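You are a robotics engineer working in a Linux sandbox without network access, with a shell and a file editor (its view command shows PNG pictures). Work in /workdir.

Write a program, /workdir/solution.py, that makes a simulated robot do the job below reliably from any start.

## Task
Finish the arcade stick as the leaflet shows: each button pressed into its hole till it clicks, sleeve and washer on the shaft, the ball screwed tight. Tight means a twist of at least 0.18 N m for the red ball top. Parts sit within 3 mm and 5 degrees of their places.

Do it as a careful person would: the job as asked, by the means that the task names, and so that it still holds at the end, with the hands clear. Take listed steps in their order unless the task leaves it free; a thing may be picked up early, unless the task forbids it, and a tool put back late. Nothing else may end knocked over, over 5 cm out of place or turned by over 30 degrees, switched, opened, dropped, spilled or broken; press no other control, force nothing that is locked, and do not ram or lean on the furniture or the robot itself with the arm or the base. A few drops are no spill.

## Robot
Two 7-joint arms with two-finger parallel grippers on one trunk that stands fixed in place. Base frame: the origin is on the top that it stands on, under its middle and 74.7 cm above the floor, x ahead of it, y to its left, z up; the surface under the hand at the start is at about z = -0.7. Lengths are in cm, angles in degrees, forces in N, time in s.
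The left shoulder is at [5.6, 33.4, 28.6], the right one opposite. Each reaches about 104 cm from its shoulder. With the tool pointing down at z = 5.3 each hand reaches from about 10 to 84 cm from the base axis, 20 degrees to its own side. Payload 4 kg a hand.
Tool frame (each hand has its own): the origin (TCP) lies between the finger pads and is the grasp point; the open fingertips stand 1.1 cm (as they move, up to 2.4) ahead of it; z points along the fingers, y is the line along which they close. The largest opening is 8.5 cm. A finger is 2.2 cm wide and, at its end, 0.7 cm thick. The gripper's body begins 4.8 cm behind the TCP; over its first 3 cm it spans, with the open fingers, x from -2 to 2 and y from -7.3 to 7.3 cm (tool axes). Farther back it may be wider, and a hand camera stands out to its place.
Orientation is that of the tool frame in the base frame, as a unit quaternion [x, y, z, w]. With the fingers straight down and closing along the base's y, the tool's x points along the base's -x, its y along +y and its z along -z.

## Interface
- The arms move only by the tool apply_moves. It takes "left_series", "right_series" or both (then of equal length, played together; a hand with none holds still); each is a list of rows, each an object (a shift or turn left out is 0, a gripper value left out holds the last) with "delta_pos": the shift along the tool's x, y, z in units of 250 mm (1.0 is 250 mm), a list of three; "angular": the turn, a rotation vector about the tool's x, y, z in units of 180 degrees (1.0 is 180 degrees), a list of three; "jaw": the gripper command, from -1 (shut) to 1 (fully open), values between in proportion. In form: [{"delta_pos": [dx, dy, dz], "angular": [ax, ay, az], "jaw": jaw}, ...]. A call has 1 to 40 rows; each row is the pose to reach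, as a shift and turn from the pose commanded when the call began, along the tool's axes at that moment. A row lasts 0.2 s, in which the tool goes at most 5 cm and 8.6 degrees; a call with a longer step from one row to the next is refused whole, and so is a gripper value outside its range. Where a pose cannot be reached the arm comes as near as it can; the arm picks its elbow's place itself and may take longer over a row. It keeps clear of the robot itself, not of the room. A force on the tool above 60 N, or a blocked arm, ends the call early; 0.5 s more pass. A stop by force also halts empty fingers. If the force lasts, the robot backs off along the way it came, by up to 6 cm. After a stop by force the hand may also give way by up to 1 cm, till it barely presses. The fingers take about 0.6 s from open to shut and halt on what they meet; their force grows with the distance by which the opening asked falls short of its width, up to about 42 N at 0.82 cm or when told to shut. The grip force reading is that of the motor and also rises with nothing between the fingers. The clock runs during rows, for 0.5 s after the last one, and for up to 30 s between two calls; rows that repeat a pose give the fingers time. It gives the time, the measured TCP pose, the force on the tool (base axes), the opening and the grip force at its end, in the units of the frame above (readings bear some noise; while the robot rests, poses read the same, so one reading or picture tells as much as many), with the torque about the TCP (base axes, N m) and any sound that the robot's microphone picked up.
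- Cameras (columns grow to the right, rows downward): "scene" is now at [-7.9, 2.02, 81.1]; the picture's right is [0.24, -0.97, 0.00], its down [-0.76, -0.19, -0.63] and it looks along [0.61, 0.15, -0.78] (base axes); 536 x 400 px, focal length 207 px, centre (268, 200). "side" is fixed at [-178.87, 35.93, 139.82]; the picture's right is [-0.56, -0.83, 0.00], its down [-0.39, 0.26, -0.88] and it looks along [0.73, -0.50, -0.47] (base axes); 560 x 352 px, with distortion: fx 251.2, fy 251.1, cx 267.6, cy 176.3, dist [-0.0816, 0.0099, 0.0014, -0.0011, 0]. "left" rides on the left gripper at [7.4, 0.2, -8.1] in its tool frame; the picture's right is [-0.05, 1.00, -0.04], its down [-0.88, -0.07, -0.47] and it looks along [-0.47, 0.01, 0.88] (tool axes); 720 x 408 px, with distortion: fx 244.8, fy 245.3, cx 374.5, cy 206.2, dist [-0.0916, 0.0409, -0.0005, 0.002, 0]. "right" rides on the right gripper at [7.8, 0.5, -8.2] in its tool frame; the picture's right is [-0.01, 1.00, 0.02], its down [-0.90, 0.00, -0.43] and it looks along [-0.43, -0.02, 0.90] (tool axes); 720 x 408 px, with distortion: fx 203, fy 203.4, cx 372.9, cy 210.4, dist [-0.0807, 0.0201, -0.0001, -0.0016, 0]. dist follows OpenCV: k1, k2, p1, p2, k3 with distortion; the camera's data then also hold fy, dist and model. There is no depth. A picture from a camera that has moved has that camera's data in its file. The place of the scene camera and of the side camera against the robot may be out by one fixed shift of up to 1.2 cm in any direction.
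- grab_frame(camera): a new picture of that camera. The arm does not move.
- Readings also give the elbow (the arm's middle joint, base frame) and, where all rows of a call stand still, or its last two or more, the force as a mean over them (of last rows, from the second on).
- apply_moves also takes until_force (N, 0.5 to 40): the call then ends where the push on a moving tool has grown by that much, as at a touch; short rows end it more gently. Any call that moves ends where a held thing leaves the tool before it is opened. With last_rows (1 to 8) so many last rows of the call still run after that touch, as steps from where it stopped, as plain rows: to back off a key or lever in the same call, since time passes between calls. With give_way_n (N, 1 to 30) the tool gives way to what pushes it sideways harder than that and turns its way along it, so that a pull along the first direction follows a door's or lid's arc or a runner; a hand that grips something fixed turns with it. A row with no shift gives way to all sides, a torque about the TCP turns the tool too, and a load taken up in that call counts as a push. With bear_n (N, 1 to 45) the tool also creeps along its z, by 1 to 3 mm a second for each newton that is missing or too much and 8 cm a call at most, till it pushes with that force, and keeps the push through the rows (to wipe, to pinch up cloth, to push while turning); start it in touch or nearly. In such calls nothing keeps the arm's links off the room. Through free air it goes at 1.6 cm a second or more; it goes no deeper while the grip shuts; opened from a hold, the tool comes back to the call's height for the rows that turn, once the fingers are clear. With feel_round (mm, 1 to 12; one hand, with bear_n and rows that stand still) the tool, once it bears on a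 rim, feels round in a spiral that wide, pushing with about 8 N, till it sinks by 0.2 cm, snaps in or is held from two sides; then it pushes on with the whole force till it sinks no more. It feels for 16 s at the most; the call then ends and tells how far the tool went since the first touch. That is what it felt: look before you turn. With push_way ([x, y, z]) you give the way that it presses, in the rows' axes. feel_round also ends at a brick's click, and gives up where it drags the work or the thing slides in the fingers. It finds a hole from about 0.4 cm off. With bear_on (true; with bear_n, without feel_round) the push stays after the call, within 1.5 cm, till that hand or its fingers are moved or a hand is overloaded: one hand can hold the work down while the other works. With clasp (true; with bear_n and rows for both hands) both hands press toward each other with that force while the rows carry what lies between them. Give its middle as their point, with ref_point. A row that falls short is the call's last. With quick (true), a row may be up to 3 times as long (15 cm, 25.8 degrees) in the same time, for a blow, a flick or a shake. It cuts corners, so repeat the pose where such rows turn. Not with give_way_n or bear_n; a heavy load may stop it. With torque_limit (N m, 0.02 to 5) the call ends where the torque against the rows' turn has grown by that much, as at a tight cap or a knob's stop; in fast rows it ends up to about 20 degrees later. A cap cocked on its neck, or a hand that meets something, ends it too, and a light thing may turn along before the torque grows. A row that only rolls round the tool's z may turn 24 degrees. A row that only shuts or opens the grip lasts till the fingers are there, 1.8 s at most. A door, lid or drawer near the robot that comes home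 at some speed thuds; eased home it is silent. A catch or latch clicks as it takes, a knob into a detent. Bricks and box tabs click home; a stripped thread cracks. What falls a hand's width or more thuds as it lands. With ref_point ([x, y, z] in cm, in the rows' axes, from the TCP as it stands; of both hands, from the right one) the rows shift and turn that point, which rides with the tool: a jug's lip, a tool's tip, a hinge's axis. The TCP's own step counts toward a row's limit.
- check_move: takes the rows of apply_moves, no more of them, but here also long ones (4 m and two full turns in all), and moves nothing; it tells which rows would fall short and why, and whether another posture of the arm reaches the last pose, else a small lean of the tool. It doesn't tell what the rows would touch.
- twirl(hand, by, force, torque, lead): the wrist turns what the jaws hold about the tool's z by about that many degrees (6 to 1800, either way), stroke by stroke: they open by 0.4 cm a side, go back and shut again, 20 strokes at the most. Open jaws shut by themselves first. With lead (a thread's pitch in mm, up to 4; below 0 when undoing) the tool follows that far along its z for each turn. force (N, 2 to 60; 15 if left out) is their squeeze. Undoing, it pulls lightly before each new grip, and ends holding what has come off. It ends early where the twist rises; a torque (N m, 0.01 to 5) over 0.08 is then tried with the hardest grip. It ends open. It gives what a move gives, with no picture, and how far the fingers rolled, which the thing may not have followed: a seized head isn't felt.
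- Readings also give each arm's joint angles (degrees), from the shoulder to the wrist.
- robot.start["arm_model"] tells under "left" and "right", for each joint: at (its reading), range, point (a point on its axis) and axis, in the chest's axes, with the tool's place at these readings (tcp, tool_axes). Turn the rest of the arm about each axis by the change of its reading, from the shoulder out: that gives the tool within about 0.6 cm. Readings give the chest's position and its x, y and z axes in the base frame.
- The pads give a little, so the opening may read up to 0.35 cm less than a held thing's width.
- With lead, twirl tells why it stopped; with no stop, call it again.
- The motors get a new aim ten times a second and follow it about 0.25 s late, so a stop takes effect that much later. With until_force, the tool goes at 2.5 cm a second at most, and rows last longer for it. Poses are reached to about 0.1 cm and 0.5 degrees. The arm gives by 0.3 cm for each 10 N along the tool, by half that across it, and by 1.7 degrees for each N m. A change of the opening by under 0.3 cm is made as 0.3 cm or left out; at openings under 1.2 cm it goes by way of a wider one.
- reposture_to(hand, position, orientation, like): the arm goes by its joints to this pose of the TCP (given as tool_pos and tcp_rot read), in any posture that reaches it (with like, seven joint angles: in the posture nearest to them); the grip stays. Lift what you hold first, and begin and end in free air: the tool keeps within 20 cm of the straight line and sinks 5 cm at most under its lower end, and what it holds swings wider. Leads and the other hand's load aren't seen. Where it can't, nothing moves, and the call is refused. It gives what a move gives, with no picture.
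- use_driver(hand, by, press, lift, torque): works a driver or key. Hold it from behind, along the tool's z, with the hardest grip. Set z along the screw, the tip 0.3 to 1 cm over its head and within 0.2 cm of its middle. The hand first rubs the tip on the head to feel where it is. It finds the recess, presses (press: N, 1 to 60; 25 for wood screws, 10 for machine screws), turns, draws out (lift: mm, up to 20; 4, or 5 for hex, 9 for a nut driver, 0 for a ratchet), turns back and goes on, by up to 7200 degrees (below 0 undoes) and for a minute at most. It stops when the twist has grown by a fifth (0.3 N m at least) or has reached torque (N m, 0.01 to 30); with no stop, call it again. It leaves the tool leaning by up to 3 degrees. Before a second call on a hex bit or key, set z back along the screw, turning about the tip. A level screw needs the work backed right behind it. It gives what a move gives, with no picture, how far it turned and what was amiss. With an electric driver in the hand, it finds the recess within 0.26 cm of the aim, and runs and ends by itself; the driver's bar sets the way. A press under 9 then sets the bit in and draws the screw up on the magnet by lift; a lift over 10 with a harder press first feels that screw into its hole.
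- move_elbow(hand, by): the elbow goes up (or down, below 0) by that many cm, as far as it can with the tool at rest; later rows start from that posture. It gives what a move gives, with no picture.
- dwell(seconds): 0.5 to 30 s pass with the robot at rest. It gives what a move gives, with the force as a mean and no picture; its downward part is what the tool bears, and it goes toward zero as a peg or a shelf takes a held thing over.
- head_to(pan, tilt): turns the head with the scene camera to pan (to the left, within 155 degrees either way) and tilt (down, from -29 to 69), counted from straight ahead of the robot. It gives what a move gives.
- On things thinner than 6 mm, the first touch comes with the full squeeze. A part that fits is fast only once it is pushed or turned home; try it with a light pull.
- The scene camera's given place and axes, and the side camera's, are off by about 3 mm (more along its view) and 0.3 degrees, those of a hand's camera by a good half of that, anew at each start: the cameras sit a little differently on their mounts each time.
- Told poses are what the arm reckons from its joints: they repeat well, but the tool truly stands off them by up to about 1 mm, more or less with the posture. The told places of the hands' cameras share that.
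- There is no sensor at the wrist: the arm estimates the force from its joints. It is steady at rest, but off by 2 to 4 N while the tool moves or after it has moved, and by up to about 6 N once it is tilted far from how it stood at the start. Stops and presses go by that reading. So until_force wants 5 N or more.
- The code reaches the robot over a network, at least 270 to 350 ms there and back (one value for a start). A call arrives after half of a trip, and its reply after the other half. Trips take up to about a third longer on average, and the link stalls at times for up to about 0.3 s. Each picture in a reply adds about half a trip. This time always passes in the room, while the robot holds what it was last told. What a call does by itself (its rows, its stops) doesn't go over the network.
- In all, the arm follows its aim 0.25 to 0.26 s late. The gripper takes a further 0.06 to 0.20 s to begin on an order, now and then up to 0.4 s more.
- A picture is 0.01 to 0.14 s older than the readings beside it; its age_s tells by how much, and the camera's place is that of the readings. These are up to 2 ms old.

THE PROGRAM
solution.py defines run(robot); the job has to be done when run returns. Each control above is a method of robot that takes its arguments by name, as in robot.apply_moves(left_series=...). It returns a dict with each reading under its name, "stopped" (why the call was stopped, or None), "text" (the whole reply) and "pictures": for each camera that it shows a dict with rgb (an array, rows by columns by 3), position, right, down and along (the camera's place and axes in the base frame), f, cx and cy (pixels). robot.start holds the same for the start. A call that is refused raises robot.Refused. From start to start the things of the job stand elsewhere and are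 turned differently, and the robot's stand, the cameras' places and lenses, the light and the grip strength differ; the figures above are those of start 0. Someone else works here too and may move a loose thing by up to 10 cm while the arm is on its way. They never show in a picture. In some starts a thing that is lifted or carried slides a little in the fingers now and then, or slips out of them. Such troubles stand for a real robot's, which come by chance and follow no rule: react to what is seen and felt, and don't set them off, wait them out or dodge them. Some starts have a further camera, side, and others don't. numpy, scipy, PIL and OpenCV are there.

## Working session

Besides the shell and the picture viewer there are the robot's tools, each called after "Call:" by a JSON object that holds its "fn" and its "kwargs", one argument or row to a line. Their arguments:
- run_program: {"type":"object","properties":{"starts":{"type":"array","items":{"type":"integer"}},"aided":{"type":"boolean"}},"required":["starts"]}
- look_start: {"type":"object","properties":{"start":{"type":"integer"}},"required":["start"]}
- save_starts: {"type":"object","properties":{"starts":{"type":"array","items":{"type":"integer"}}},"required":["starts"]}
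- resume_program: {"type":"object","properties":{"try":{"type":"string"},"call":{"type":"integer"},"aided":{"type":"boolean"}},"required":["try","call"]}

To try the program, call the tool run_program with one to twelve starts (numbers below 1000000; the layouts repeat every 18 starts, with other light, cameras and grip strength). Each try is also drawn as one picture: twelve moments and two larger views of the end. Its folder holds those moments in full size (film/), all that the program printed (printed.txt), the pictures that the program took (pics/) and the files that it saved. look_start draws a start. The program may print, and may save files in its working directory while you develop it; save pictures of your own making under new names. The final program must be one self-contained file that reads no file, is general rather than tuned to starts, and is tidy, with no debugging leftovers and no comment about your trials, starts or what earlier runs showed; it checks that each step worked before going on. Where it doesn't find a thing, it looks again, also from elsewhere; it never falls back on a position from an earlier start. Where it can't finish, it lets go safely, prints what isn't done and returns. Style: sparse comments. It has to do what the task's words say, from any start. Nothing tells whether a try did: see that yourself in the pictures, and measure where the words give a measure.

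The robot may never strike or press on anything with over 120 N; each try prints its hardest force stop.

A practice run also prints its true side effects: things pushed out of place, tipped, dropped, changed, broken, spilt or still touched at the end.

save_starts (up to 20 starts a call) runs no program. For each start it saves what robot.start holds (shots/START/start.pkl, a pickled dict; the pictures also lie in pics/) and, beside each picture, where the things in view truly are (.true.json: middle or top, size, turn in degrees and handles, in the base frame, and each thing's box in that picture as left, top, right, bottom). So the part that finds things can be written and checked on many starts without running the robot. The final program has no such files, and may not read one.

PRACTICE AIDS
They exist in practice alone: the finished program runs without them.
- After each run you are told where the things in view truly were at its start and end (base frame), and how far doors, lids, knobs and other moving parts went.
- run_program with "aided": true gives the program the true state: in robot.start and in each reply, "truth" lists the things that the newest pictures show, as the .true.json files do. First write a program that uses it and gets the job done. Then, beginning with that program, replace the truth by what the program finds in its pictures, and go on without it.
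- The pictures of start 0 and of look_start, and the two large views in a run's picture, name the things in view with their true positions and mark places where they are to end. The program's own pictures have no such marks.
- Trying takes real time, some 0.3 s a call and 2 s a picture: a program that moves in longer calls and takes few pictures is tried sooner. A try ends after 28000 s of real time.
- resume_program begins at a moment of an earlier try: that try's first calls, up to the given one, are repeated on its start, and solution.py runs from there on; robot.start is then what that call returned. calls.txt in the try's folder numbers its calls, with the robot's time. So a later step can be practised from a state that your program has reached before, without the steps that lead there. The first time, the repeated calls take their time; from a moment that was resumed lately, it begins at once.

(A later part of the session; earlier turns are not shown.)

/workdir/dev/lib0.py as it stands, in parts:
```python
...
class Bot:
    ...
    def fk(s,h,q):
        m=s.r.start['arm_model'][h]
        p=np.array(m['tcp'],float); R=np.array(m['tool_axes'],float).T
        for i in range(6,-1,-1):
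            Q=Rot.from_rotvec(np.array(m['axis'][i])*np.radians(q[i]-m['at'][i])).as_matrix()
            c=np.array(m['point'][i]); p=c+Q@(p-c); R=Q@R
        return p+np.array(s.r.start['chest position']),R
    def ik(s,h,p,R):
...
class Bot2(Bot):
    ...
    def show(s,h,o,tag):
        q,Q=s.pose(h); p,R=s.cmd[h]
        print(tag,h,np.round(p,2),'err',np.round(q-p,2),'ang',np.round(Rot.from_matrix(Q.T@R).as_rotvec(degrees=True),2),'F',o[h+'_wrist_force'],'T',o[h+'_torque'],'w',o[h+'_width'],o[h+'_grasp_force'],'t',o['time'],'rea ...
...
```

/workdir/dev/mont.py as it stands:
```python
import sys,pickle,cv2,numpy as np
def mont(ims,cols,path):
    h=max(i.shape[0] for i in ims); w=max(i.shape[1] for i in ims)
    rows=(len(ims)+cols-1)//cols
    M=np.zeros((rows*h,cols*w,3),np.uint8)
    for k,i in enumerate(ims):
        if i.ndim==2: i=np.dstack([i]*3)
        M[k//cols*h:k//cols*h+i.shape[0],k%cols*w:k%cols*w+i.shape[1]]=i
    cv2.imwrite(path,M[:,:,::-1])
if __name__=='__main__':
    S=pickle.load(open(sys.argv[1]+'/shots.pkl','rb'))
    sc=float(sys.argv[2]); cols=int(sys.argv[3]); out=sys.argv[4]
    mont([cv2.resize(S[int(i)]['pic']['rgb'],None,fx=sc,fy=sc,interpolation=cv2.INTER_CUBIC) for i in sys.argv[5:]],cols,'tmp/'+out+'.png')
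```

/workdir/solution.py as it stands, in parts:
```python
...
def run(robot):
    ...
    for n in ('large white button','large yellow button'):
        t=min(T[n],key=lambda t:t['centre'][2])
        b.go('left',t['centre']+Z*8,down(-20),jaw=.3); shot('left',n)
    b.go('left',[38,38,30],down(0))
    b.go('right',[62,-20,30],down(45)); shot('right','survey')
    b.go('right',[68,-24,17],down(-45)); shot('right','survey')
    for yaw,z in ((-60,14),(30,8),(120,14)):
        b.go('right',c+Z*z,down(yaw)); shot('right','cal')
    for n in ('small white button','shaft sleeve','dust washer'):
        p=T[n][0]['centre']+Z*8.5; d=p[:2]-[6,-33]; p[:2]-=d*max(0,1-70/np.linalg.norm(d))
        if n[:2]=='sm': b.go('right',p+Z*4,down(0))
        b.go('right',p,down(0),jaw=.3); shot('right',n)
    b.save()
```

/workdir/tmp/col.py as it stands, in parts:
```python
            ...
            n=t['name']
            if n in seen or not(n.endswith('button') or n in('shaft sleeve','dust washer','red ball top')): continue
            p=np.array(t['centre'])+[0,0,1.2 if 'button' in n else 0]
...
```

View /workdir/tmp/a.png

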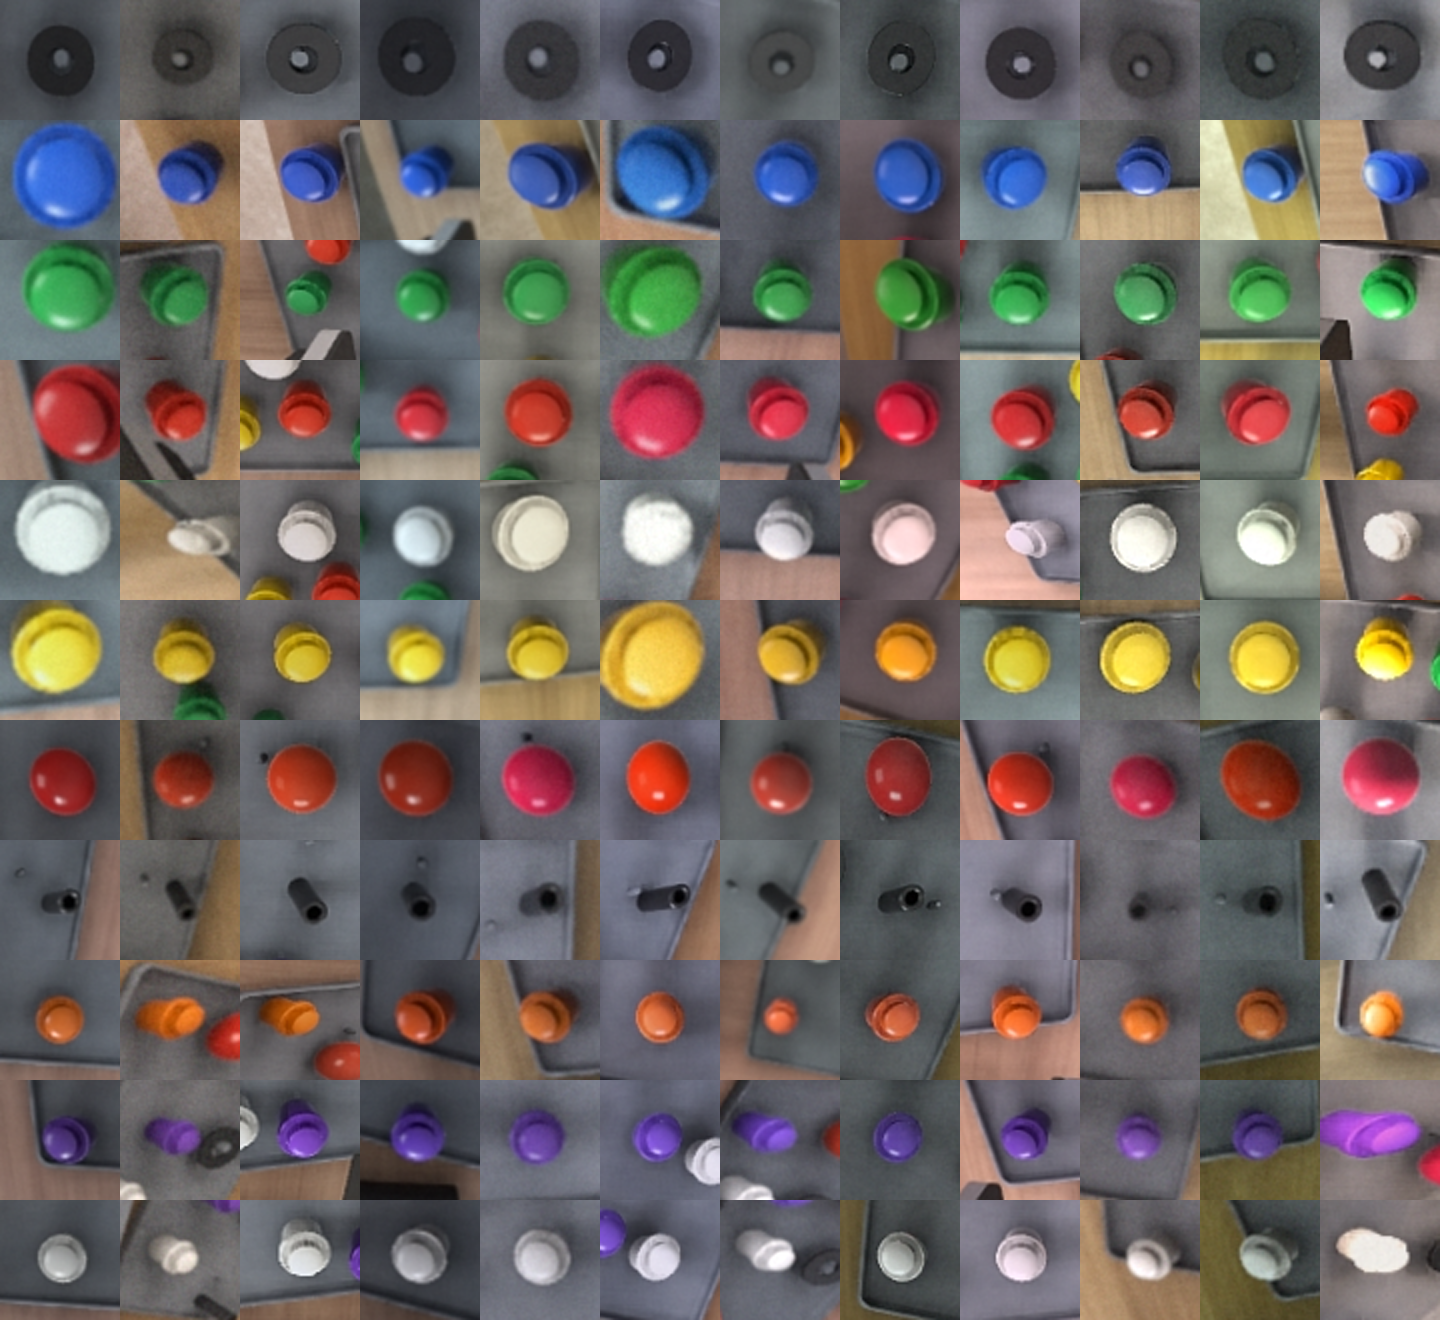

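```bash
mkdir -p /workdir/src; cd /workdir; cat > src/a_vision.py <<'E'
"""Finishes the arcade stick: buttons, sleeve, washer and ball top. Lengths are in cm."""
import itertools
from collections import namedtuple

import cv2
import numpy as np
from scipy.optimize import least_squares
from scipy.spatial.transform import Rotation

X, Y, Z = np.eye(3)

# A part is a stack of cylinders (radius, bottom, top) above its foot.
LARGE = ((1.48, 0, 2.0), (1.7, 2.0, 2.4), (1.25, 2.4, 3.1))
SMALL = ((1.18, 0, 2.0), (1.4, 2.0, 2.4), (0.95, 2.4, 3.1))
SLEEVE = ((0.63, 0, 3.4),)
WASHER = ((1.9, 0, 0.3),)
BALL = ((1.75, 0, 3.3),)
BALL_MIDDLE = 1.55
HUES = dict(red=357, orange=21, yellow=48, green=130, teal=178, blue=221, purple=265)

# The case's frame lies in the middle of its panel, with the stick toward -x.
CASE_HALF = np.array([15.0, 9.5])
CASE_HEIGHT = 4.5
HOLE_DEPTH = 0.6
BAR = ((-13.0, 4.6), (-1.55, 5.05))
SHAFT = (-9.2, -1.8)
SHAFT_TOP = 4.3

Step = namedtuple("Step", "name shape colour place seat")
LEAFLET = [
    Step("small orange button", SMALL, "orange", (2.8, 6.4), -2.0),
    Step("small purple button", SMALL, "purple", (6.8, 6.4), -2.0),
    Step("small white button", SMALL, "white", (10.8, 6.4), -2.0),
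    Step("upper red button", LARGE, "red", (-1.2, -0.8), -2.0),
    Step("upper yellow button", LARGE, "yellow", (2.8, 0.6), -2.0),
    Step("upper green button", LARGE, "green", (6.8, 0.6), -2.0),
    Step("upper blue button", LARGE, "blue", (10.8, 0.0), -2.0),
    Step("lower white button", LARGE, "white", (-1.2, -5.1), -2.0),
    Step("lower red button", LARGE, "red", (2.8, -3.7), -2.0),
    Step("lower yellow button", LARGE, "yellow", (6.8, -3.7), -2.0),
    Step("lower green button", LARGE, "green", (10.8, -4.3), -2.0),
    Step("sleeve", SLEEVE, "black", SHAFT, 0.0),
    Step("washer", WASHER, "black", SHAFT, 0.0),
    Step("ball top", BALL, "red", SHAFT, 3.4),
]
BUTTONS = LEAFLET[:11]


def norm(v):
    return np.linalg.norm(v, axis=-1)


def unit(v):
    return v / np.maximum(norm(v), 1e-9)[..., None]


def turn(axis, degrees):
    return Rotation.from_rotvec(np.asarray(axis, float) * degrees, degrees=True).as_matrix()


def rotvec(matrix):
    return Rotation.from_matrix(matrix).as_rotvec(degrees=True)


def wrap(degrees):
    return (degrees + 180) % 360 - 180


def bearing(v):
    return np.degrees(np.arctan2(v[1], v[0]))


def fingertip(width):
    """How far the fingertips stand ahead of the TCP at this opening."""
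    return np.sqrt(5.7 ** 2 - (width / 2 - 0.65) ** 2) - 3.3


class Pose:
    def __init__(self, pos=(0, 0, 0), rot=np.eye(3)):
        self.pos, self.rot = np.array(pos, float), np.array(rot, float)

    def __call__(self, points):
        return np.asarray(points, float) @ self.rot.T + self.pos

    def __mul__(self, other):
        return Pose(self(other.pos), self.rot @ other.rot)

    def __add__(self, shift):
        return Pose(self.pos + shift, self.rot)

    def inverse(self):
        return Pose(-self.pos @ self.rot, self.rot.T)


def tone(rgb, colour):
    """A level that is higher on a thing of this colour than around it."""
    r, g, b = rgb[..., 0], rgb[..., 1], rgb[..., 2]
    top = np.maximum(np.maximum(r, g), b)
    if colour == "white":
        return np.log(np.minimum(np.minimum(r, g), b) + 60)
    if colour == "black":
        return -1.5 * np.log(top / 2 + (r + g + b) / 6 + 60)
    u, v = (r - (g + b) / 2) / (top + 25), 0.866 * (g - b) / (top + 25)
    cos, sin = float(np.cos(np.radians(HUES[colour]))), float(np.sin(np.radians(HUES[colour])))
    along, across = u * cos + v * sin, np.abs(v * cos - u * sin)
    return 1.5 * np.maximum(along - 1.5 * np.maximum(across - 0.3 * along, 0), -0.1)


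class View:
    """A picture from a hand's camera. The hand's mount corrects the camera's told pose."""

    def __init__(self, picture, hand, tool, width):
        self.rgb = cv2.GaussianBlur(np.asarray(picture["rgb"], np.float32), (0, 0), 0.7)
        u, _, vt = np.linalg.svd(np.array([picture[k] for k in ("right", "down", "along")], float))
        self.told = Pose(picture["position"], (u @ vt).T)
        self.focal = np.array([picture["f"], picture.get("fy", picture["f"])])
        self.centre = np.array([picture["cx"], picture["cy"]])
        self.dist = picture.get("dist", [0] * 5)
        self.hand, self.tool = hand, tool
        self.clear = self.beside_gripper(width)
        self.slopes = {}

    @property
    def camera(self):
        return self.told * self.hand.mount

    def pixels(self, points):
        q = self.camera.inverse()(points)
        depth = np.maximum(q[..., 2], np.hypot(q[..., 0], q[..., 1]) / 2.6 + 1e-6)
        x, y = q[..., 0] / depth, q[..., 1] / depth
        k1, k2, p1, p2, k3 = self.dist
        r = x * x + y * y
        gain = 1 + r * (k1 + r * (k2 + r * k3))
        bent = [x * gain + 2 * p1 * x * y + p2 * (r + 2 * x * x), y * gain + p1 * (r + 2 * y * y) + 2 * p2 * x * y]
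        return np.stack(bent, -1) * self.focal + self.centre

    def beside_gripper(self, width):
        clear = np.zeros(self.rgb.shape[:2], np.float32)
        clear[4:-4, 4:-4] = 1
        tip, half = fingertip(width), width / 2
        pad = [(1.2, half - 0.1, tip + 0.1), (1.2, half + 0.9, tip + 0.1), (1.2, half - 0.1, tip - 3.8),
               (1.2, half + 1.6, tip - 3.8), (1.2, half + 1.5, tip - 1.8)]
        link = [(2.0, half + 0.1, tip - 3.7), (2.0, half + 3.2, tip - 4.0), (2.0, 0.6, -9.5), (2.0, 7.0, -9.5)]
        palm = [(3.9, 0, -7.2), (3.9, 4.5, -7.2), (0, 0, -6.4), (0, 4.5, -6.4), (3.9, 0, -9.5), (3.9, 4.5, -9.5)]
        for side, corners in itertools.product((-1, 1), (pad, link, palm)):
            box = np.array([(x * face, y * side, z) for x, y, z in corners for face in (-1, 1)])
            uv = self.pixels(self.tool(box))
            cv2.fillConvexPoly(clear, cv2.convexHull(np.round(uv).astype(np.int32)), 0)
        return cv2.erode(clear, np.ones((3, 3)))

    def sees(self, points):
        return sample(self.clear, self.pixels(points)) > 0.99

    def project(self, points, tangents):
        """Pixels of edge points, and their outward normals in the picture."""
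        uv = self.pixels(points)
        way = unit(self.pixels(points + 0.01 * tangents) - uv)
        return uv, np.stack([-way[..., 1], way[..., 0]], -1)

    def agreement(self, uv, normals, colour):
        """How well, from 0 to 1, an edge of that colour runs through each pixel, and which of them show."""
        if colour not in self.slopes:
            level = cv2.GaussianBlur(tone(self.rgb, colour), (0, 0), 0.8)
            slope = np.dstack([cv2.Sobel(level, cv2.CV_32F, 1, 0), cv2.Sobel(level, cv2.CV_32F, 0, 1)]) / 8
            self.slopes[colour] = np.dstack([slope, self.clear])
        got = sample(self.slopes[colour], uv)
        size, shows = norm(got[..., :2]), got[..., 2] > 0.99
        inward = np.maximum(-(got[..., :2] * normals).sum(-1), 0) / (size + 1e-9)
        faint = 0.012 if colour == "black" else 0.025
        return inward ** 6 * size ** 2 / (size ** 2 + faint ** 2) * shows, shows

    def match(self, points, tangents, colour, reach):
        """Seeks the edge across each point: gives its offset (px), a weight, and pixels per cm of shift."""
        uv, normals = self.project(points, tangents)
        rate = np.stack([((self.pixels(points + 0.01 * e) - uv) * normals).sum(-1) for e in (X, Y, Z)], -1) * 100
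        span = np.maximum(reach * norm(rate), 1.5)
        count = int(2 * min(span.max(), 30)) + 4
        offsets = np.arange(-count, count + 1) / 2
        lines = uv[:, None] + offsets[:, None] * normals[:, None]
        along = normals[:, None, ::-1] * (1, -1)
        level = tone(sum(sample(self.rgb, lines + k * along) for k in (-1, 0, 1)) / 3, colour)
        shows = sample(self.clear, lines) > 0.99
        step = (level[:, :-4] - level[:, 4:]) * shows[:, :-4] * shows[:, 4:]
        before, middle, after, offsets = step[:, :-2], step[:, 1:-1], step[:, 2:], offsets[3:-3]
        peak = (middle > before) & (middle >= after) & (before > 0) & (after > 0)
        merit = peak * middle * np.maximum(1 - (offsets / (span[:, None] + 1)) ** 2, 0)
        at = np.arange(len(uv)), merit.argmax(1)
        fine = (before[at] - after[at]) / np.minimum(before[at] + after[at] - 2 * middle[at], -1e-9) / 4
        strength = middle[at] * (merit[at] > 0)
        weight = strength ** 2 / (strength ** 2 + (0.3 * np.percentile(strength, 85) + 0.01) ** 2)
        return offsets[at[1]] + np.clip(fine, -0.5, 0.5), weight, rate


def sample(image, uv):
    flat = np.asarray(uv, np.float32).reshape(-1, 2)
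    padded = np.zeros((len(flat) // 512 + 1, 512, 2), np.float32)
    padded.reshape(-1, 2)[:len(flat)] = flat
    got = cv2.remap(image, padded, None, cv2.INTER_LINEAR).reshape(-1, *image.shape[2:])
    return got[:len(flat)].reshape(uv.shape[:-1] + image.shape[2:])


def circle(count):
    angles = (np.arange(count) + 0.5) * 2 * np.pi / count
    return np.stack([np.cos(angles), np.sin(angles), 0 * angles], -1)


def pierces(eye, points, cylinder):
    """Whether the rays from the eye through the points pass through an upright cylinder at the origin."""
    radius, bottom, top = cylinder
    rays = points - eye
    slope = rays[:, :2] / np.where(np.abs(rays[:, 2:]) < 1e-6, 1e-6, rays[:, 2:])
    start, run = eye[:2] + slope * (bottom - eye[2]), slope * (top - bottom)
    share = np.clip(-(start * run).sum(1) / ((run * run).sum(1) + 1e-12), 0, 1)
    return norm(start + share[:, None] * run) < radius


def outline(shape, eye):
    """A part's silhouette in its own frame: points, and tangents that run anticlockwise for the eye."""
    if shape is BALL:
        radius, way = shape[0][0], eye - BALL_MIDDLE * Z
        sine, ahead = radius / norm(way), unit(way)
        side = unit(np.cross(ahead, X if abs(ahead[0]) < 0.9 else Y))
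        normals = circle(48) @ [side, np.cross(ahead, side), ahead] * np.sqrt(1 - sine ** 2) + sine * ahead
        points = BALL_MIDDLE * Z + radius * normals
        return points, unit(np.cross(eye - points, normals))
    found = []
    for cylinder in shape:
        radius, bottom, top = cylinder
        ring = circle(int(30 * radius) + 4)
        pieces = []
        for height, face in ((bottom, -1), (top, 1)):
            points = radius * ring + height * Z
            wall, lid = ((eye - points) * ring).sum(1), (eye[2] - height) * face
            normals = ring * abs(lid) + np.outer(np.abs(wall), face * Z)
            pieces.append(np.hstack([points, normals])[wall * lid < 0])
        if norm(eye[:2]) > radius:
            count = int((top - bottom) * norm(eye[:2]) / norm(eye) / 0.2)
            opening = np.degrees(np.arccos(radius / norm(eye[:2])))
            for side in (-1, 1):
                normal = turn(Z, bearing(eye) + side * opening)[:, 0]
                heights = np.linspace(bottom, top, count + 2)[1:-1]
                pieces.append(np.hstack([radius * normal + np.outer(heights, Z), np.tile(normal, (count, 1))]))
        piece = np.vstack(pieces)
        for other in shape:
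            if other is not cylinder:
                piece = piece[~pierces(eye, piece[:, :3] + 0.06 * unit(piece[:, 3:]), other)]
        found.append(piece)
    found = np.vstack(found)
    return found[:, :3], unit(np.cross(eye - found[:, :3], found[:, 3:]))


def part_edges(step):
    return lambda eye: [(*outline(step.shape, eye), step.colour)]


def case_edges(fitted, unsure=()):
    """The edges that the case shows once these steps are done: open holes, fitted buttons and the teal bar."""
    def edges(eye):
        groups = []
        for step in BUTTONS:
            middle = np.array([*step.place, 0])
            if step in fitted:
                foot = middle + step.seat * Z
                points, tangents = outline(step.shape[1:], eye - foot)
                groups.append((points + foot, tangents, step.colour, step))
            elif step not in unsure:
                # The dark of a hole ends at the near rim and at the foot of the far wall.
                radius, ring = step.shape[0][0] + 0.02, circle(36)
                far = ((middle + radius * ring - eye) * ring).sum(1) > 0
                points = middle + radius * ring - np.outer(far, Z) * HOLE_DEPTH
                other = eye + (points - eye) * ((eye[2] + ~far * HOLE_DEPTH) / (eye[2] - points[:, 2]))[:, None]
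                keep = norm((other - middle)[:, :2]) < radius
                groups.append((points[keep], np.cross(Z, ring)[keep], "black", step))
        (left, low), (right, high) = BAR
        points = [(x, y, 0) for y in (low, high) for x in np.linspace(left + 0.3, right - 0.3, 24)]
        points += [(x, (low + high) / 2, 0) for x in (left, right) for _ in range(3)]
        groups.append((np.array(points), np.repeat([X, -X, -Y, Y], [24, 24, 3, 3], axis=0), "teal", None))
        points, tangents = (np.vstack([group[k] for group in groups]) for k in (0, 1))
        sizes = [len(group[0]) for group in groups]
        colours = np.repeat([group[2] for group in groups], sizes)
        hidden = np.zeros(len(points), bool)
        for step in fitted:
            foot = np.array([*step.place, step.seat])
            others = np.repeat([group[3] is not step for group in groups], sizes)
            for radius, bottom, top in step.shape[-2:]:
                hidden |= others & pierces(eye - foot, points - foot, (radius + 0.15, bottom, top))
        keeps = {colour: (colours == colour) & ~hidden for colour in sorted(set(colours))}
        return [(points[keep], tangents[keep], colour) for colour, keep in keeps.items()]
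    return edges


def shown(view, edges, pose):
    """The model's edges in the base frame, as far as the picture shows them."""
    for points, tangents, colour in edges(pose.inverse()(view.camera.pos)):
        keep = view.sees(pose(points))
        if keep.any():
            yield pose(points[keep]), tangents[keep] @ pose.rot.T, colour


def support(view, edges, pose, least=12):
    """The share of the model's visible edges that the picture bears out."""
    marks = [view.agreement(*view.project(points, tangents), colour)[0]
             for points, tangents, colour in shown(view, edges, pose)]
    return sum(mark.sum() for mark in marks) / max(sum(map(len, marks)), least)


def fit(views, edges, pose, spread, reaches=(0.4, 0.25, 0.12, 0.1), calibrate=False):
    """Moves a model onto the edges in the views. spread: how far it may be off (3 x cm, 3 x degrees)."""
    spread = np.maximum([*spread, *np.repeat([0.2, 0.25], 3) * calibrate, 0.4], 1e-5)
    total = np.zeros(13)
    for reach in reaches:
        rows = [np.zeros((0, 15))]
        for view in views:
            camera = view.camera
            for points, tangents, colour in shown(view, edges, pose):
                offset, weight, rate = view.match(points, tangents, colour, reach)
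                swing, pan = (np.radians(np.cross(points - pivot.pos, rate)) for pivot in (pose, camera))
                rows.append(np.column_stack([rate, swing, -rate @ camera.rot, -pan @ camera.rot,
                                             np.ones(len(rate)), offset, weight]))
        rows = np.vstack(rows)
        rates, offsets, weights = rows[:, :13] * spread, rows[:, 13], rows[:, 14]
        change = np.zeros(13)
        for scale in (4, 2, 1, 0.6, 0.6):
            trust = weights / (1 + ((offsets - rates @ change) / scale) ** 2) ** 2
            change = np.linalg.solve(rates.T * trust @ rates + np.eye(13), rates.T @ (trust * offsets) - total)
        total[:12] += change[:12]
        change *= spread
        pose = Pose(pose.pos + change[:3], turn(change[3:6], 1) @ pose.rot)
        if calibrate:
            views[0].hand.mount *= Pose(change[6:9], turn(change[9:12], 1))
    return pose


def spots(view, colour, radius, grid, pitch):
    """How much more of the colour lies within the radius of each grid point than around it."""
    uv = view.pixels(grid)
    shows = sample(view.clear, uv) * (unit(view.camera.pos - grid)[..., 2] > 0.45).astype(np.float32)
    level = tone(sample(view.rgb, uv), colour) * shows
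    inner, outer = (cv2.GaussianBlur(level, (0, 0), k * radius / pitch)
                    / (cv2.GaussianBlur(shows, (0, 0), k * radius / pitch) + 1e-6) for k in (0.5, 1.1))
    return (inner - outer) * (shows > 0.99)


def plane(middle, reach, pitch):
    line = np.arange(-round(reach / pitch), round(reach / pitch) + 1) * pitch
    return middle + line[:, None, None] * X + line[None, :, None] * Y


def spot_case(view, fitted, middle, reach):
    """The likeliest poses of the case, found by the pattern of its holes and buttons."""
    pitch, rim = 0.3, 50
    grid = plane(middle, reach + rim * pitch, pitch)
    marks = [(step.place, step.colour if step in fitted else "black") for step in BUTTONS]
    marks += [((x, (BAR[0][1] + BAR[1][1]) / 2), "teal") for x in np.linspace(BAR[0][0] + 1, BAR[1][0] - 1, 4)]
    maps = {colour: np.tanh(spots(view, colour, 0.7 if colour == "teal" else 1.5, grid, pitch) / 0.25)
            for colour in {colour for _, colour in marks}}
    size, found = len(grid) - 2 * rim, []
    for yaw in range(0, 360, 3):
        rot, score = turn(Z, yaw), 0
        for place, colour in marks:
            i, j = np.round(rot[:2, :2] @ place / pitch).astype(int) + rim
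            score = score + maps[colour][i:i + size, j:j + size]
        i, j = np.unravel_index(score.argmax(), score.shape)
        found.append((score[i, j], Pose(grid[i + rim, j + rim], rot)))
    return [pose for _, pose in sorted(found, key=lambda entry: -entry[0])[:3]]
E
cat > dev/t.py <<'E'
import sys,pickle,glob,cv2,numpy as np,time
sys.path.insert(0,'/workdir/dev'); sys.path.insert(0,'/workdir/src')
from mont import mont
from a_vision import *
np.set_printoptions(precision=2,suppress=True,linewidth=170)
class H:
    def __init__(s): s.mount=Pose()
def load(d):
    S=pickle.load(open(d+'/shots.pkl','rb')); hs={'left':H(),'right':H()}; V=[]
    for s in S:
        h=s['cam']
        if h not in hs: V.append(None); continue
        r=s['read']; v=View(s['pic'],hs[h],Pose(r[h+'_tool_pos'],Rotation.from_quat(r[h+'_tcp_rot']).as_matrix()),r[h+'_width'])
        v.truth=s['truth']; v.raw=s['pic']['rgb']; v.tag=s['tag']; V.append(v)
    return V
def draw(v,items,sc=1,mask=True):
    im=cv2.resize(v.raw,None,fx=sc,fy=sc,interpolation=cv2.INTER_CUBIC)
    if mask:
        cs,_=cv2.findContours(cv2.resize((v.clear>.5).astype(np.uint8),None,fx=sc,fy=sc),cv2.RETR_LIST,cv2.CHAIN_APPROX_NONE); cv2.drawContours(im,cs,-1,(255,0,255),1)
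    for e,p in items:
        for P,T,c in shown(v,e,p):
            for u in v.pixels(P): cv2.circle(im,tuple(np.round((u+.5)*sc-.5).astype(int)),1 if sc>1.5 else 0,(0,255,0) if c!='green' else (255,0,0),-1)
    return im
def tr(v,n): return [t for t in v.truth if n in t['name']]
E
cat > tmp/t1.py <<'E'
import sys; sys.path.insert(0,'dev')
from t import *
ims=[]
for d in sorted(glob.glob('runs/009_*')):
    V=load(d); E=case_edges([])
    for i0,idx in((1,(4,5,6)),(9,(11,12,13))):
        t=time.time()
        v=V[i0]; p=spot_case(v,[],np.array([*v.camera.pos[:2],4]),45)[0]
        p=fit([v],E,p,(1,1,1,0,0,5),(.7,.5,.3,.15,.1)); s=support(v,E,p)
        t1=time.time()-t
        vs=[V[i] for i in idx]
        q=fit(vs,E,p,(1,1,1,0,0,5),(.7,.5,.3,.15,.1,.1),calibrate=True)
        T=tr(vs[0],'case')[0]
        print(d[9:],i0,p.pos,'%.2f'%s,'cal err',q.pos-T['centre'],'%.1f'%wrap(bearing(q.rot[:,0])-T['yaw']),v.hand.mount.pos,rotvec(v.hand.mount.rot),np.array([support(w,E,q) for w in vs]),'%.1f %.1f'%(t1,time.time()-t))
        if len(ims)<4: ims.append(draw(vs[1],[(E,q)],1.35))
mont(ims,2,'tmp/a.png')
E
python3 tmp/t1.py
```

```text
start10 1 [56.04 -4.34  3.04] 0.98 cal err [-0.   -0.03 -0.25] 0.2 [-0.17 -0.05 -0.03] [-0.15  0.21  0.11] [0.98 0.97 0.97] 0.1 0.2
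start10 9 [55.99 -4.14  3.57] 0.98 cal err [ 0.02 -0.    0.12] 0.2 [-0.02 -0.04 -0.02] [-0.02  0.1   0.05] [0.98 0.97 0.97] 0.1 0.2
start11 1 [42.66 -0.26  4.52] 0.97 cal err [0.07 0.08 0.27] 0.2 [-0.06 -0.03 -0.01] [-0.12 -0.15 -0.05] [0.97 0.94 0.97] 0.1 0.2
start11 9 [42.52 -0.25  4.24] 0.89 cal err [ 0.04  0.09 -0.16] 0.3 [ 0.03 -0.13 -0.06] [-0.2  -0.07 -0.05] [0.96 0.96 0.98] 0.1 0.2
start17 1 [45.01 -1.09  4.12] 0.98 cal err [-0.03 -0.05  0.09] -0.4 [-0.15 -0.01 -0.01] [-0.02 -0.02  0.03] [0.97 0.95 0.98] 0.1 0.2
start17 9 [45.14 -0.8   4.31] 0.94 cal err [-0.03 -0.12  0.41] -0.3 [-0.03  0.14  0.07] [-0.19 -0.1  -0.05] [0.97 0.98 0.99] 0.1 0.2
start18 1 [55.62 -3.26  3.69] 0.97 cal err [0.   0.   0.02] -0.5 [0.03 0.05 0.03] [0.14 0.1  0.03] [0.97 0.94 0.97] 0.1 0.2
start18 9 [55.55 -3.06  3.94] 0.96 cal err [ 0.04 -0.02  0.34] -0.3 [0.23 0.1  0.03] [-0.05 -0.16 -0.12] [0.96 0.97 0.99] 0.1 0.2
start19 1 [50.99 -7.88  4.38] 0.97 cal err [0.16 0.21 0.3 ] -0.0 [0.13 0.37 0.19] [-0.14  0.04 -0.02] [0.98 0.03 0.04] 0.1 0.2
start19 9 [57.75 -2.58  4.37] 0.96 cal err [-0.09  0.06  0.04] -0.1 [0.14 0.04 0.01] [-0.08  0.1   0.01] [0.96 0.98 0.98] 0.1 0.2
start20 1 [54.42 -7.52  3.97] 0.43 cal err [-2.68  3.06  0.16] -0.4 [0.08 0.08 0.05] [-0.11  0.1   0.04] [0.44 0.44 0.44] 0.1 0.2
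start20 9 [ 56.99 -10.22   4.29] 0.97 cal err [0.03 0.01 0.28] -0.2 [0.07 0.1  0.04] [-0.21  0.07  0.01] [0.96 0.97 0.99] 0.1 0.2
start21 1 [50.62 -4.12  3.37] 0.98 cal err [-0.08  0.1   0.06] -0.4 [-0.07  0.02  0.01] [-0.13 -0.06 -0.01] [0.96 0.96 0.98] 0.1 0.2
start21 9 [50.53 -3.99  3.69] 0.92 cal err [-0.02  0.11  0.12] -0.3 [-0.09 -0.15 -0.05] [-0.2   0.25  0.13] [0.96 0.97 0.97] 0.1 0.2
start24 1 [55.7  -9.42  4.55] 0.97 cal err [ 0.04 -0.1   0.34] 0.1 [-0.24  0.11  0.06] [-0.03  0.14  0.15] [0.98 0.97 0.97] 0.1 0.2
start24 9 [55.48 -8.77  4.34] 0.97 cal err [-0.03 -0.02  0.16] 0.4 [0.12 0.05 0.02] [-0.28  0.02 -0.  ] [0.98 0.97 0.98] 0.1 0.2
start25 1 [45.56 -5.22  3.81] 0.97 cal err [-0.    0.    0.36] -0.0 [ 0.01 -0.    0.02] [0.06 0.27 0.11] [0.98 0.95 0.98] 0.1 0.2
start25 9 [45.42 -5.35  3.57] 0.94 cal err [-0.03  0.    0.02] -0.1 [ 0.04 -0.09 -0.04] [-0.01  0.08  0.03] [0.97 0.98 0.99] 0.1 0.2
start26 1 [56.15  3.59  3.33] 0.98 cal err [ 0.06 -0.08 -0.24] -0.5 [ 0.02 -0.07 -0.03] [-0.03  0.11  0.04] [0.97 0.93 0.97] 0.1 0.2
start26 9 [55.8   3.45  3.65] 0.93 cal err [ 0.02 -0.06 -0.16] -0.4 [ 0.25 -0.26 -0.13] [ 0.   -0.07 -0.08] [0.96 0.95 0.98] 0.1 0.2
start5 1 [54.56 -1.87  4.21] 0.98 cal err [ 0.03 -0.03  0.15] 0.1 [-0.15 -0.03 -0.01] [-0.01  0.17  0.12] [0.97 0.97 0.98] 0.1 0.2
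start5 9 [54.51 -1.77  4.22] 0.97 cal err [ 0.04 -0.04  0.1 ] 0.2 [-0.04 -0.11 -0.06] [-0.2   0.14  0.08] [0.98 0.98 0.97] 0.1 0.2
start9 1 [48.84  9.22  3.76] 0.99 cal err [0.04 0.   0.04] 0.1 [-0.14  0.07  0.04] [-0.1  -0.07  0.01] [0.97 0.94 0.98] 0.1 0.2
start9 9 [48.68  9.56  3.68] 0.89 cal err [ 0.02 -0.05 -0.09] 0.0 [0.06 0.1  0.04] [-0.18  0.03 -0.  ] [0.96 0.97 0.99] 0.1 0.2
```

View /workdir/tmp/a.png

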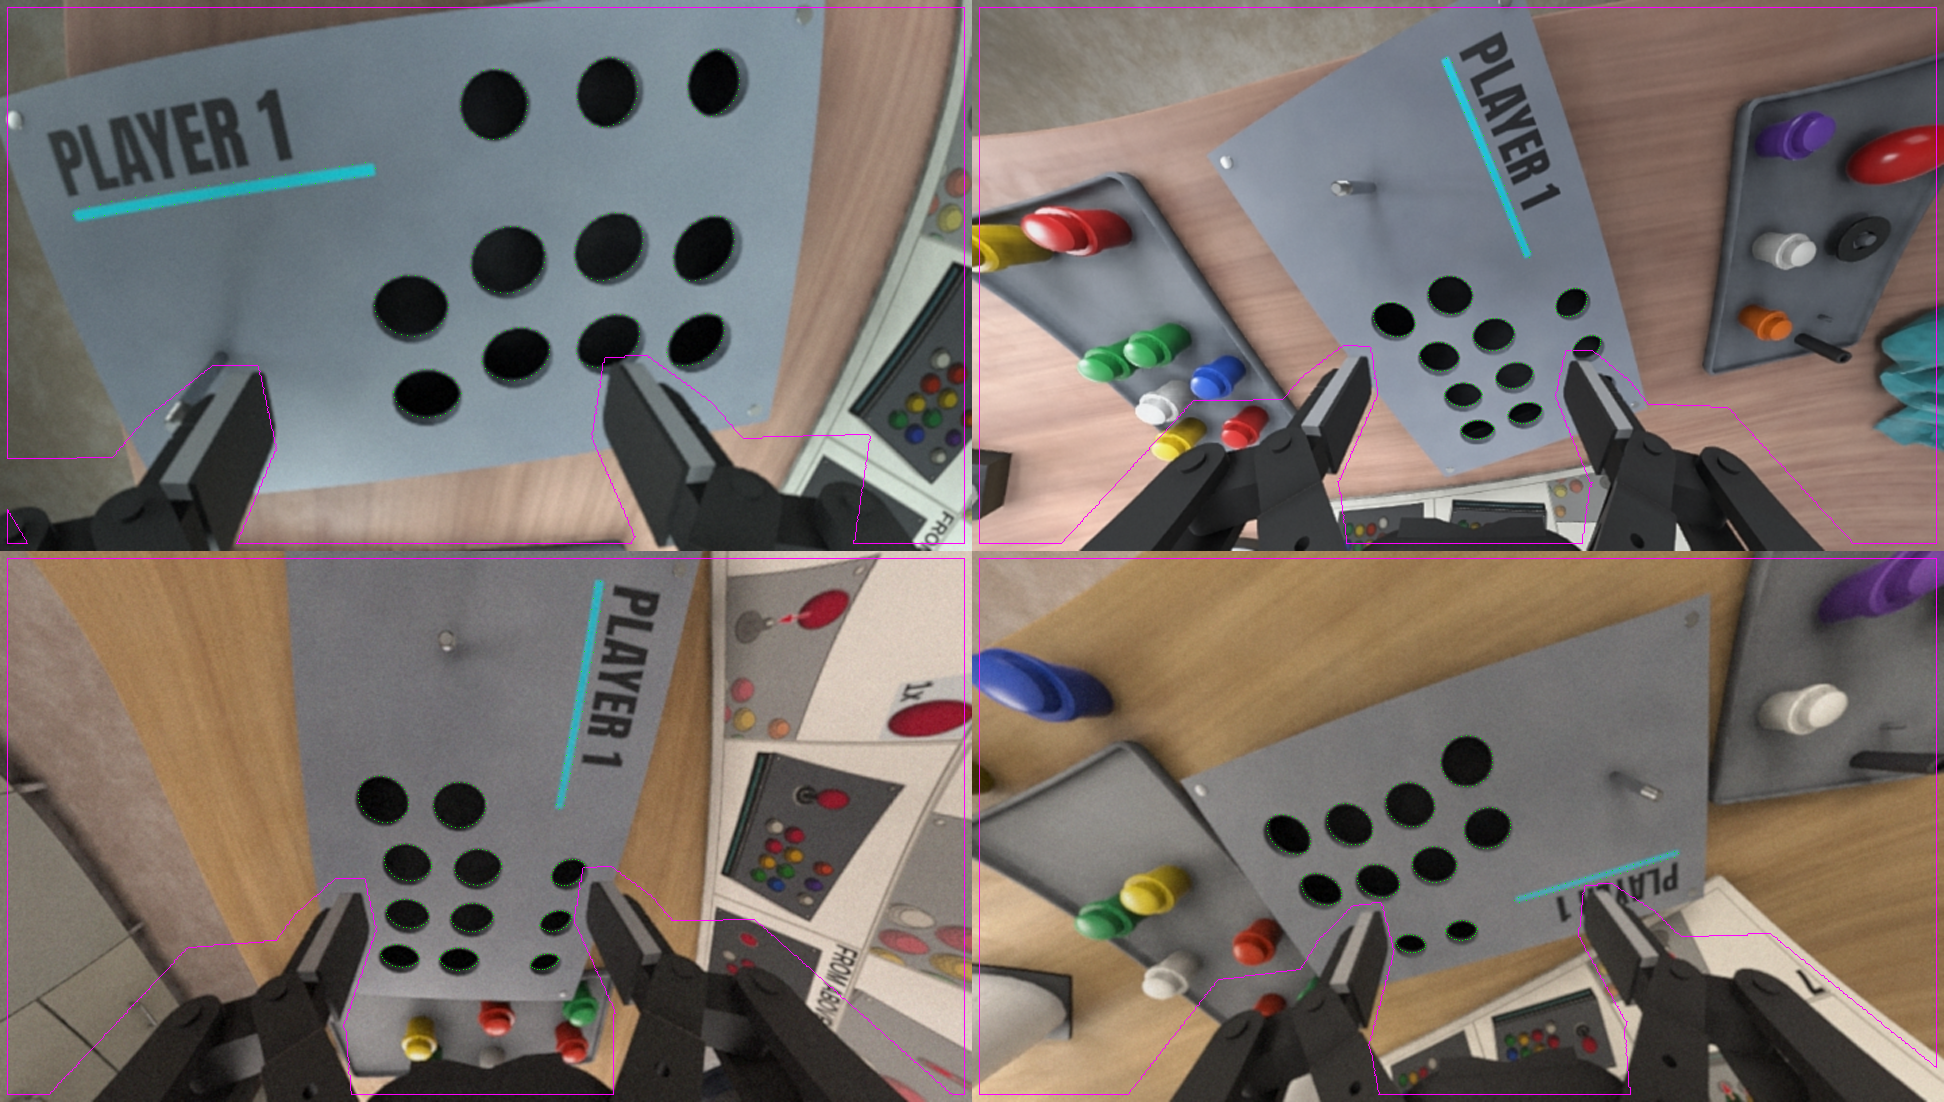

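```bash
cd /workdir; cat > tmp/t2.py <<'E'
import sys; sys.path.insert(0,'dev')
from t import *
import a_vision as A, collections
sets=[]
for d in sorted(glob.glob('runs/009_*')):
    V=load(d)
    for idx in((4,5,6),(11,12,13)):
        if '19' in d and idx[0]==4: continue
        T=tr(V[idx[0]],'case')[0]
        sets.append(([V[i] for i in idx],Pose(T['centre'],turn(Z,T['yaw']))))
R=collections.defaultdict(list); acc={0:[],4.3:[],2:[]}; full=[]
for vs,p in sets:
    E=case_edges([])
    q=fit(vs,E,p,(1,1,1,0,0,5),(.7,.5,.3,.15,.1,.1),calibrate=True)
    R['truth'].append(np.r_[(q.pos-p.pos)@q.rot,rotvec(q.rot@p.rot.T)[2]])
    for v in vs:
        q1=fit([v],E,q,(1,1,0,0,0,5),(.1,.1)); R['single'].append(np.r_[q1.pos-q.pos,rotvec(q1.rot@q.rot.T)[2]])
        for P,T,c in shown(v,E,q1):
            o,w,rate=v.match(P,T,c,.15); L=q1.inverse()(P); Tl=T@q1.rot
            n=np.cross(Tl,Z); k=((n@q1.rot.T)*rate).sum(1)
            if c=='teal':
                for nm,t in(('low',X),('high',-X),('left',-Y),('right',Y)):
                    m=Tl@t>.9
                    if m.any(): R['bar '+nm].append([np.median((o/k)[m])])
            else:
                for s in BUTTONS:
                    m=(norm(L[:,:2]-s.place)<1.6)
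                    if m.sum()>26:
                        x=np.linalg.lstsq(np.c_[(rate@q1.rot)[m,:2],k[m]]*w[m,None],(o*w)[m],rcond=None)[0]; R[s.name].append(x)
                m=(L[:,2]<-.1)
                x=np.linalg.lstsq(np.c_[rate,np.cross(P-q1.pos,rate)[:,2],np.ones(len(o)),rate[:,2]*m]*w[:,None],o*w,rcond=None)[0]; R['bias,depth'].append(x[-2:])
        for z in acc:
            G=q1(plane(np.array([*SHAFT,z]),1.5,.01))
            if v.sees(G).all(): acc[z].append(sample(v.rgb,v.pixels(G)))
        G=q1(plane(np.zeros(3),16,.025)[:,220:-220]); m=v.sees(G)[...,None]; full=[sample(v.rgb,v.pixels(G))*m+(full[0] if full else 0),m*1.+(full[1] if full else 0)]
np.set_printoptions(precision=3)
for k in R: print(k,len(R[k]),np.median(R[k],0),np.std(R[k],0))
ims=[]
for z in acc:
    a=np.array(acc[z]); a=a/a.mean((1,2),keepdims=True); g=a.mean(3); gm=np.hypot(*np.gradient(g,axis=(1,2))).mean(0)
    for im in(np.clip(a.mean(0)*300-170,0,255).astype(np.uint8),np.dstack([(gm/gm.max()*255).astype(np.uint8)]*3)):
        im=np.ascontiguousarray(np.rot90(im)); cv2.circle(im,(150,150),30,(255,0,0),1); ims.append(im)
mont(ims,6,'tmp/a.png')
im=np.ascontiguousarray(np.rot90((full[0]/full[1]).astype(np.uint8))); cv2.rectangle(im,(40,40),(1240,800),(255,0,0),1); mont([im],1,'tmp/b.png')
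E
python3 tmp/t2.py
```

```text
truth 23 [ 0.006  0.012  0.099 -0.064] [0.044 0.055 0.179 0.269]
single 69 [0.001 0.002 0.    0.014] [0.01  0.027 0.    0.067]
small orange button 69 [-0.002  0.002 -0.073] [0.016 0.024 0.034]
small purple button 64 [ 0.004  0.005 -0.068] [0.019 0.022 0.035]
upper red button 69 [-0.002 -0.011 -0.053] [0.027 0.02  0.033]
upper yellow button 69 [ 0.002 -0.005 -0.049] [0.024 0.018 0.03 ]
upper green button 69 [ 0.007 -0.01  -0.056] [0.018 0.018 0.029]
lower white button 68 [ 0.001 -0.013 -0.061] [0.023 0.021 0.032]
lower red button 68 [ 0.01  -0.012 -0.043] [0.023 0.025 0.033]
lower yellow button 67 [ 0.014 -0.014 -0.051] [0.022 0.023 0.029]
bias,depth 69 [-0.813  0.054] [0.326 0.22 ]
bar low 69 [0.087] [0.06]
bar high 69 [0.017] [0.047]
bar left 62 [0.111] [0.054]
bar right 69 [-0.006] [0.038]
small white button 50 [ 0.006  0.005 -0.077] [0.022 0.017 0.038]
upper blue button 65 [ 0.008 -0.001 -0.068] [0.024 0.018 0.033]
lower green button 65 [ 0.009 -0.007 -0.074] [0.027 0.023 0.031]
```

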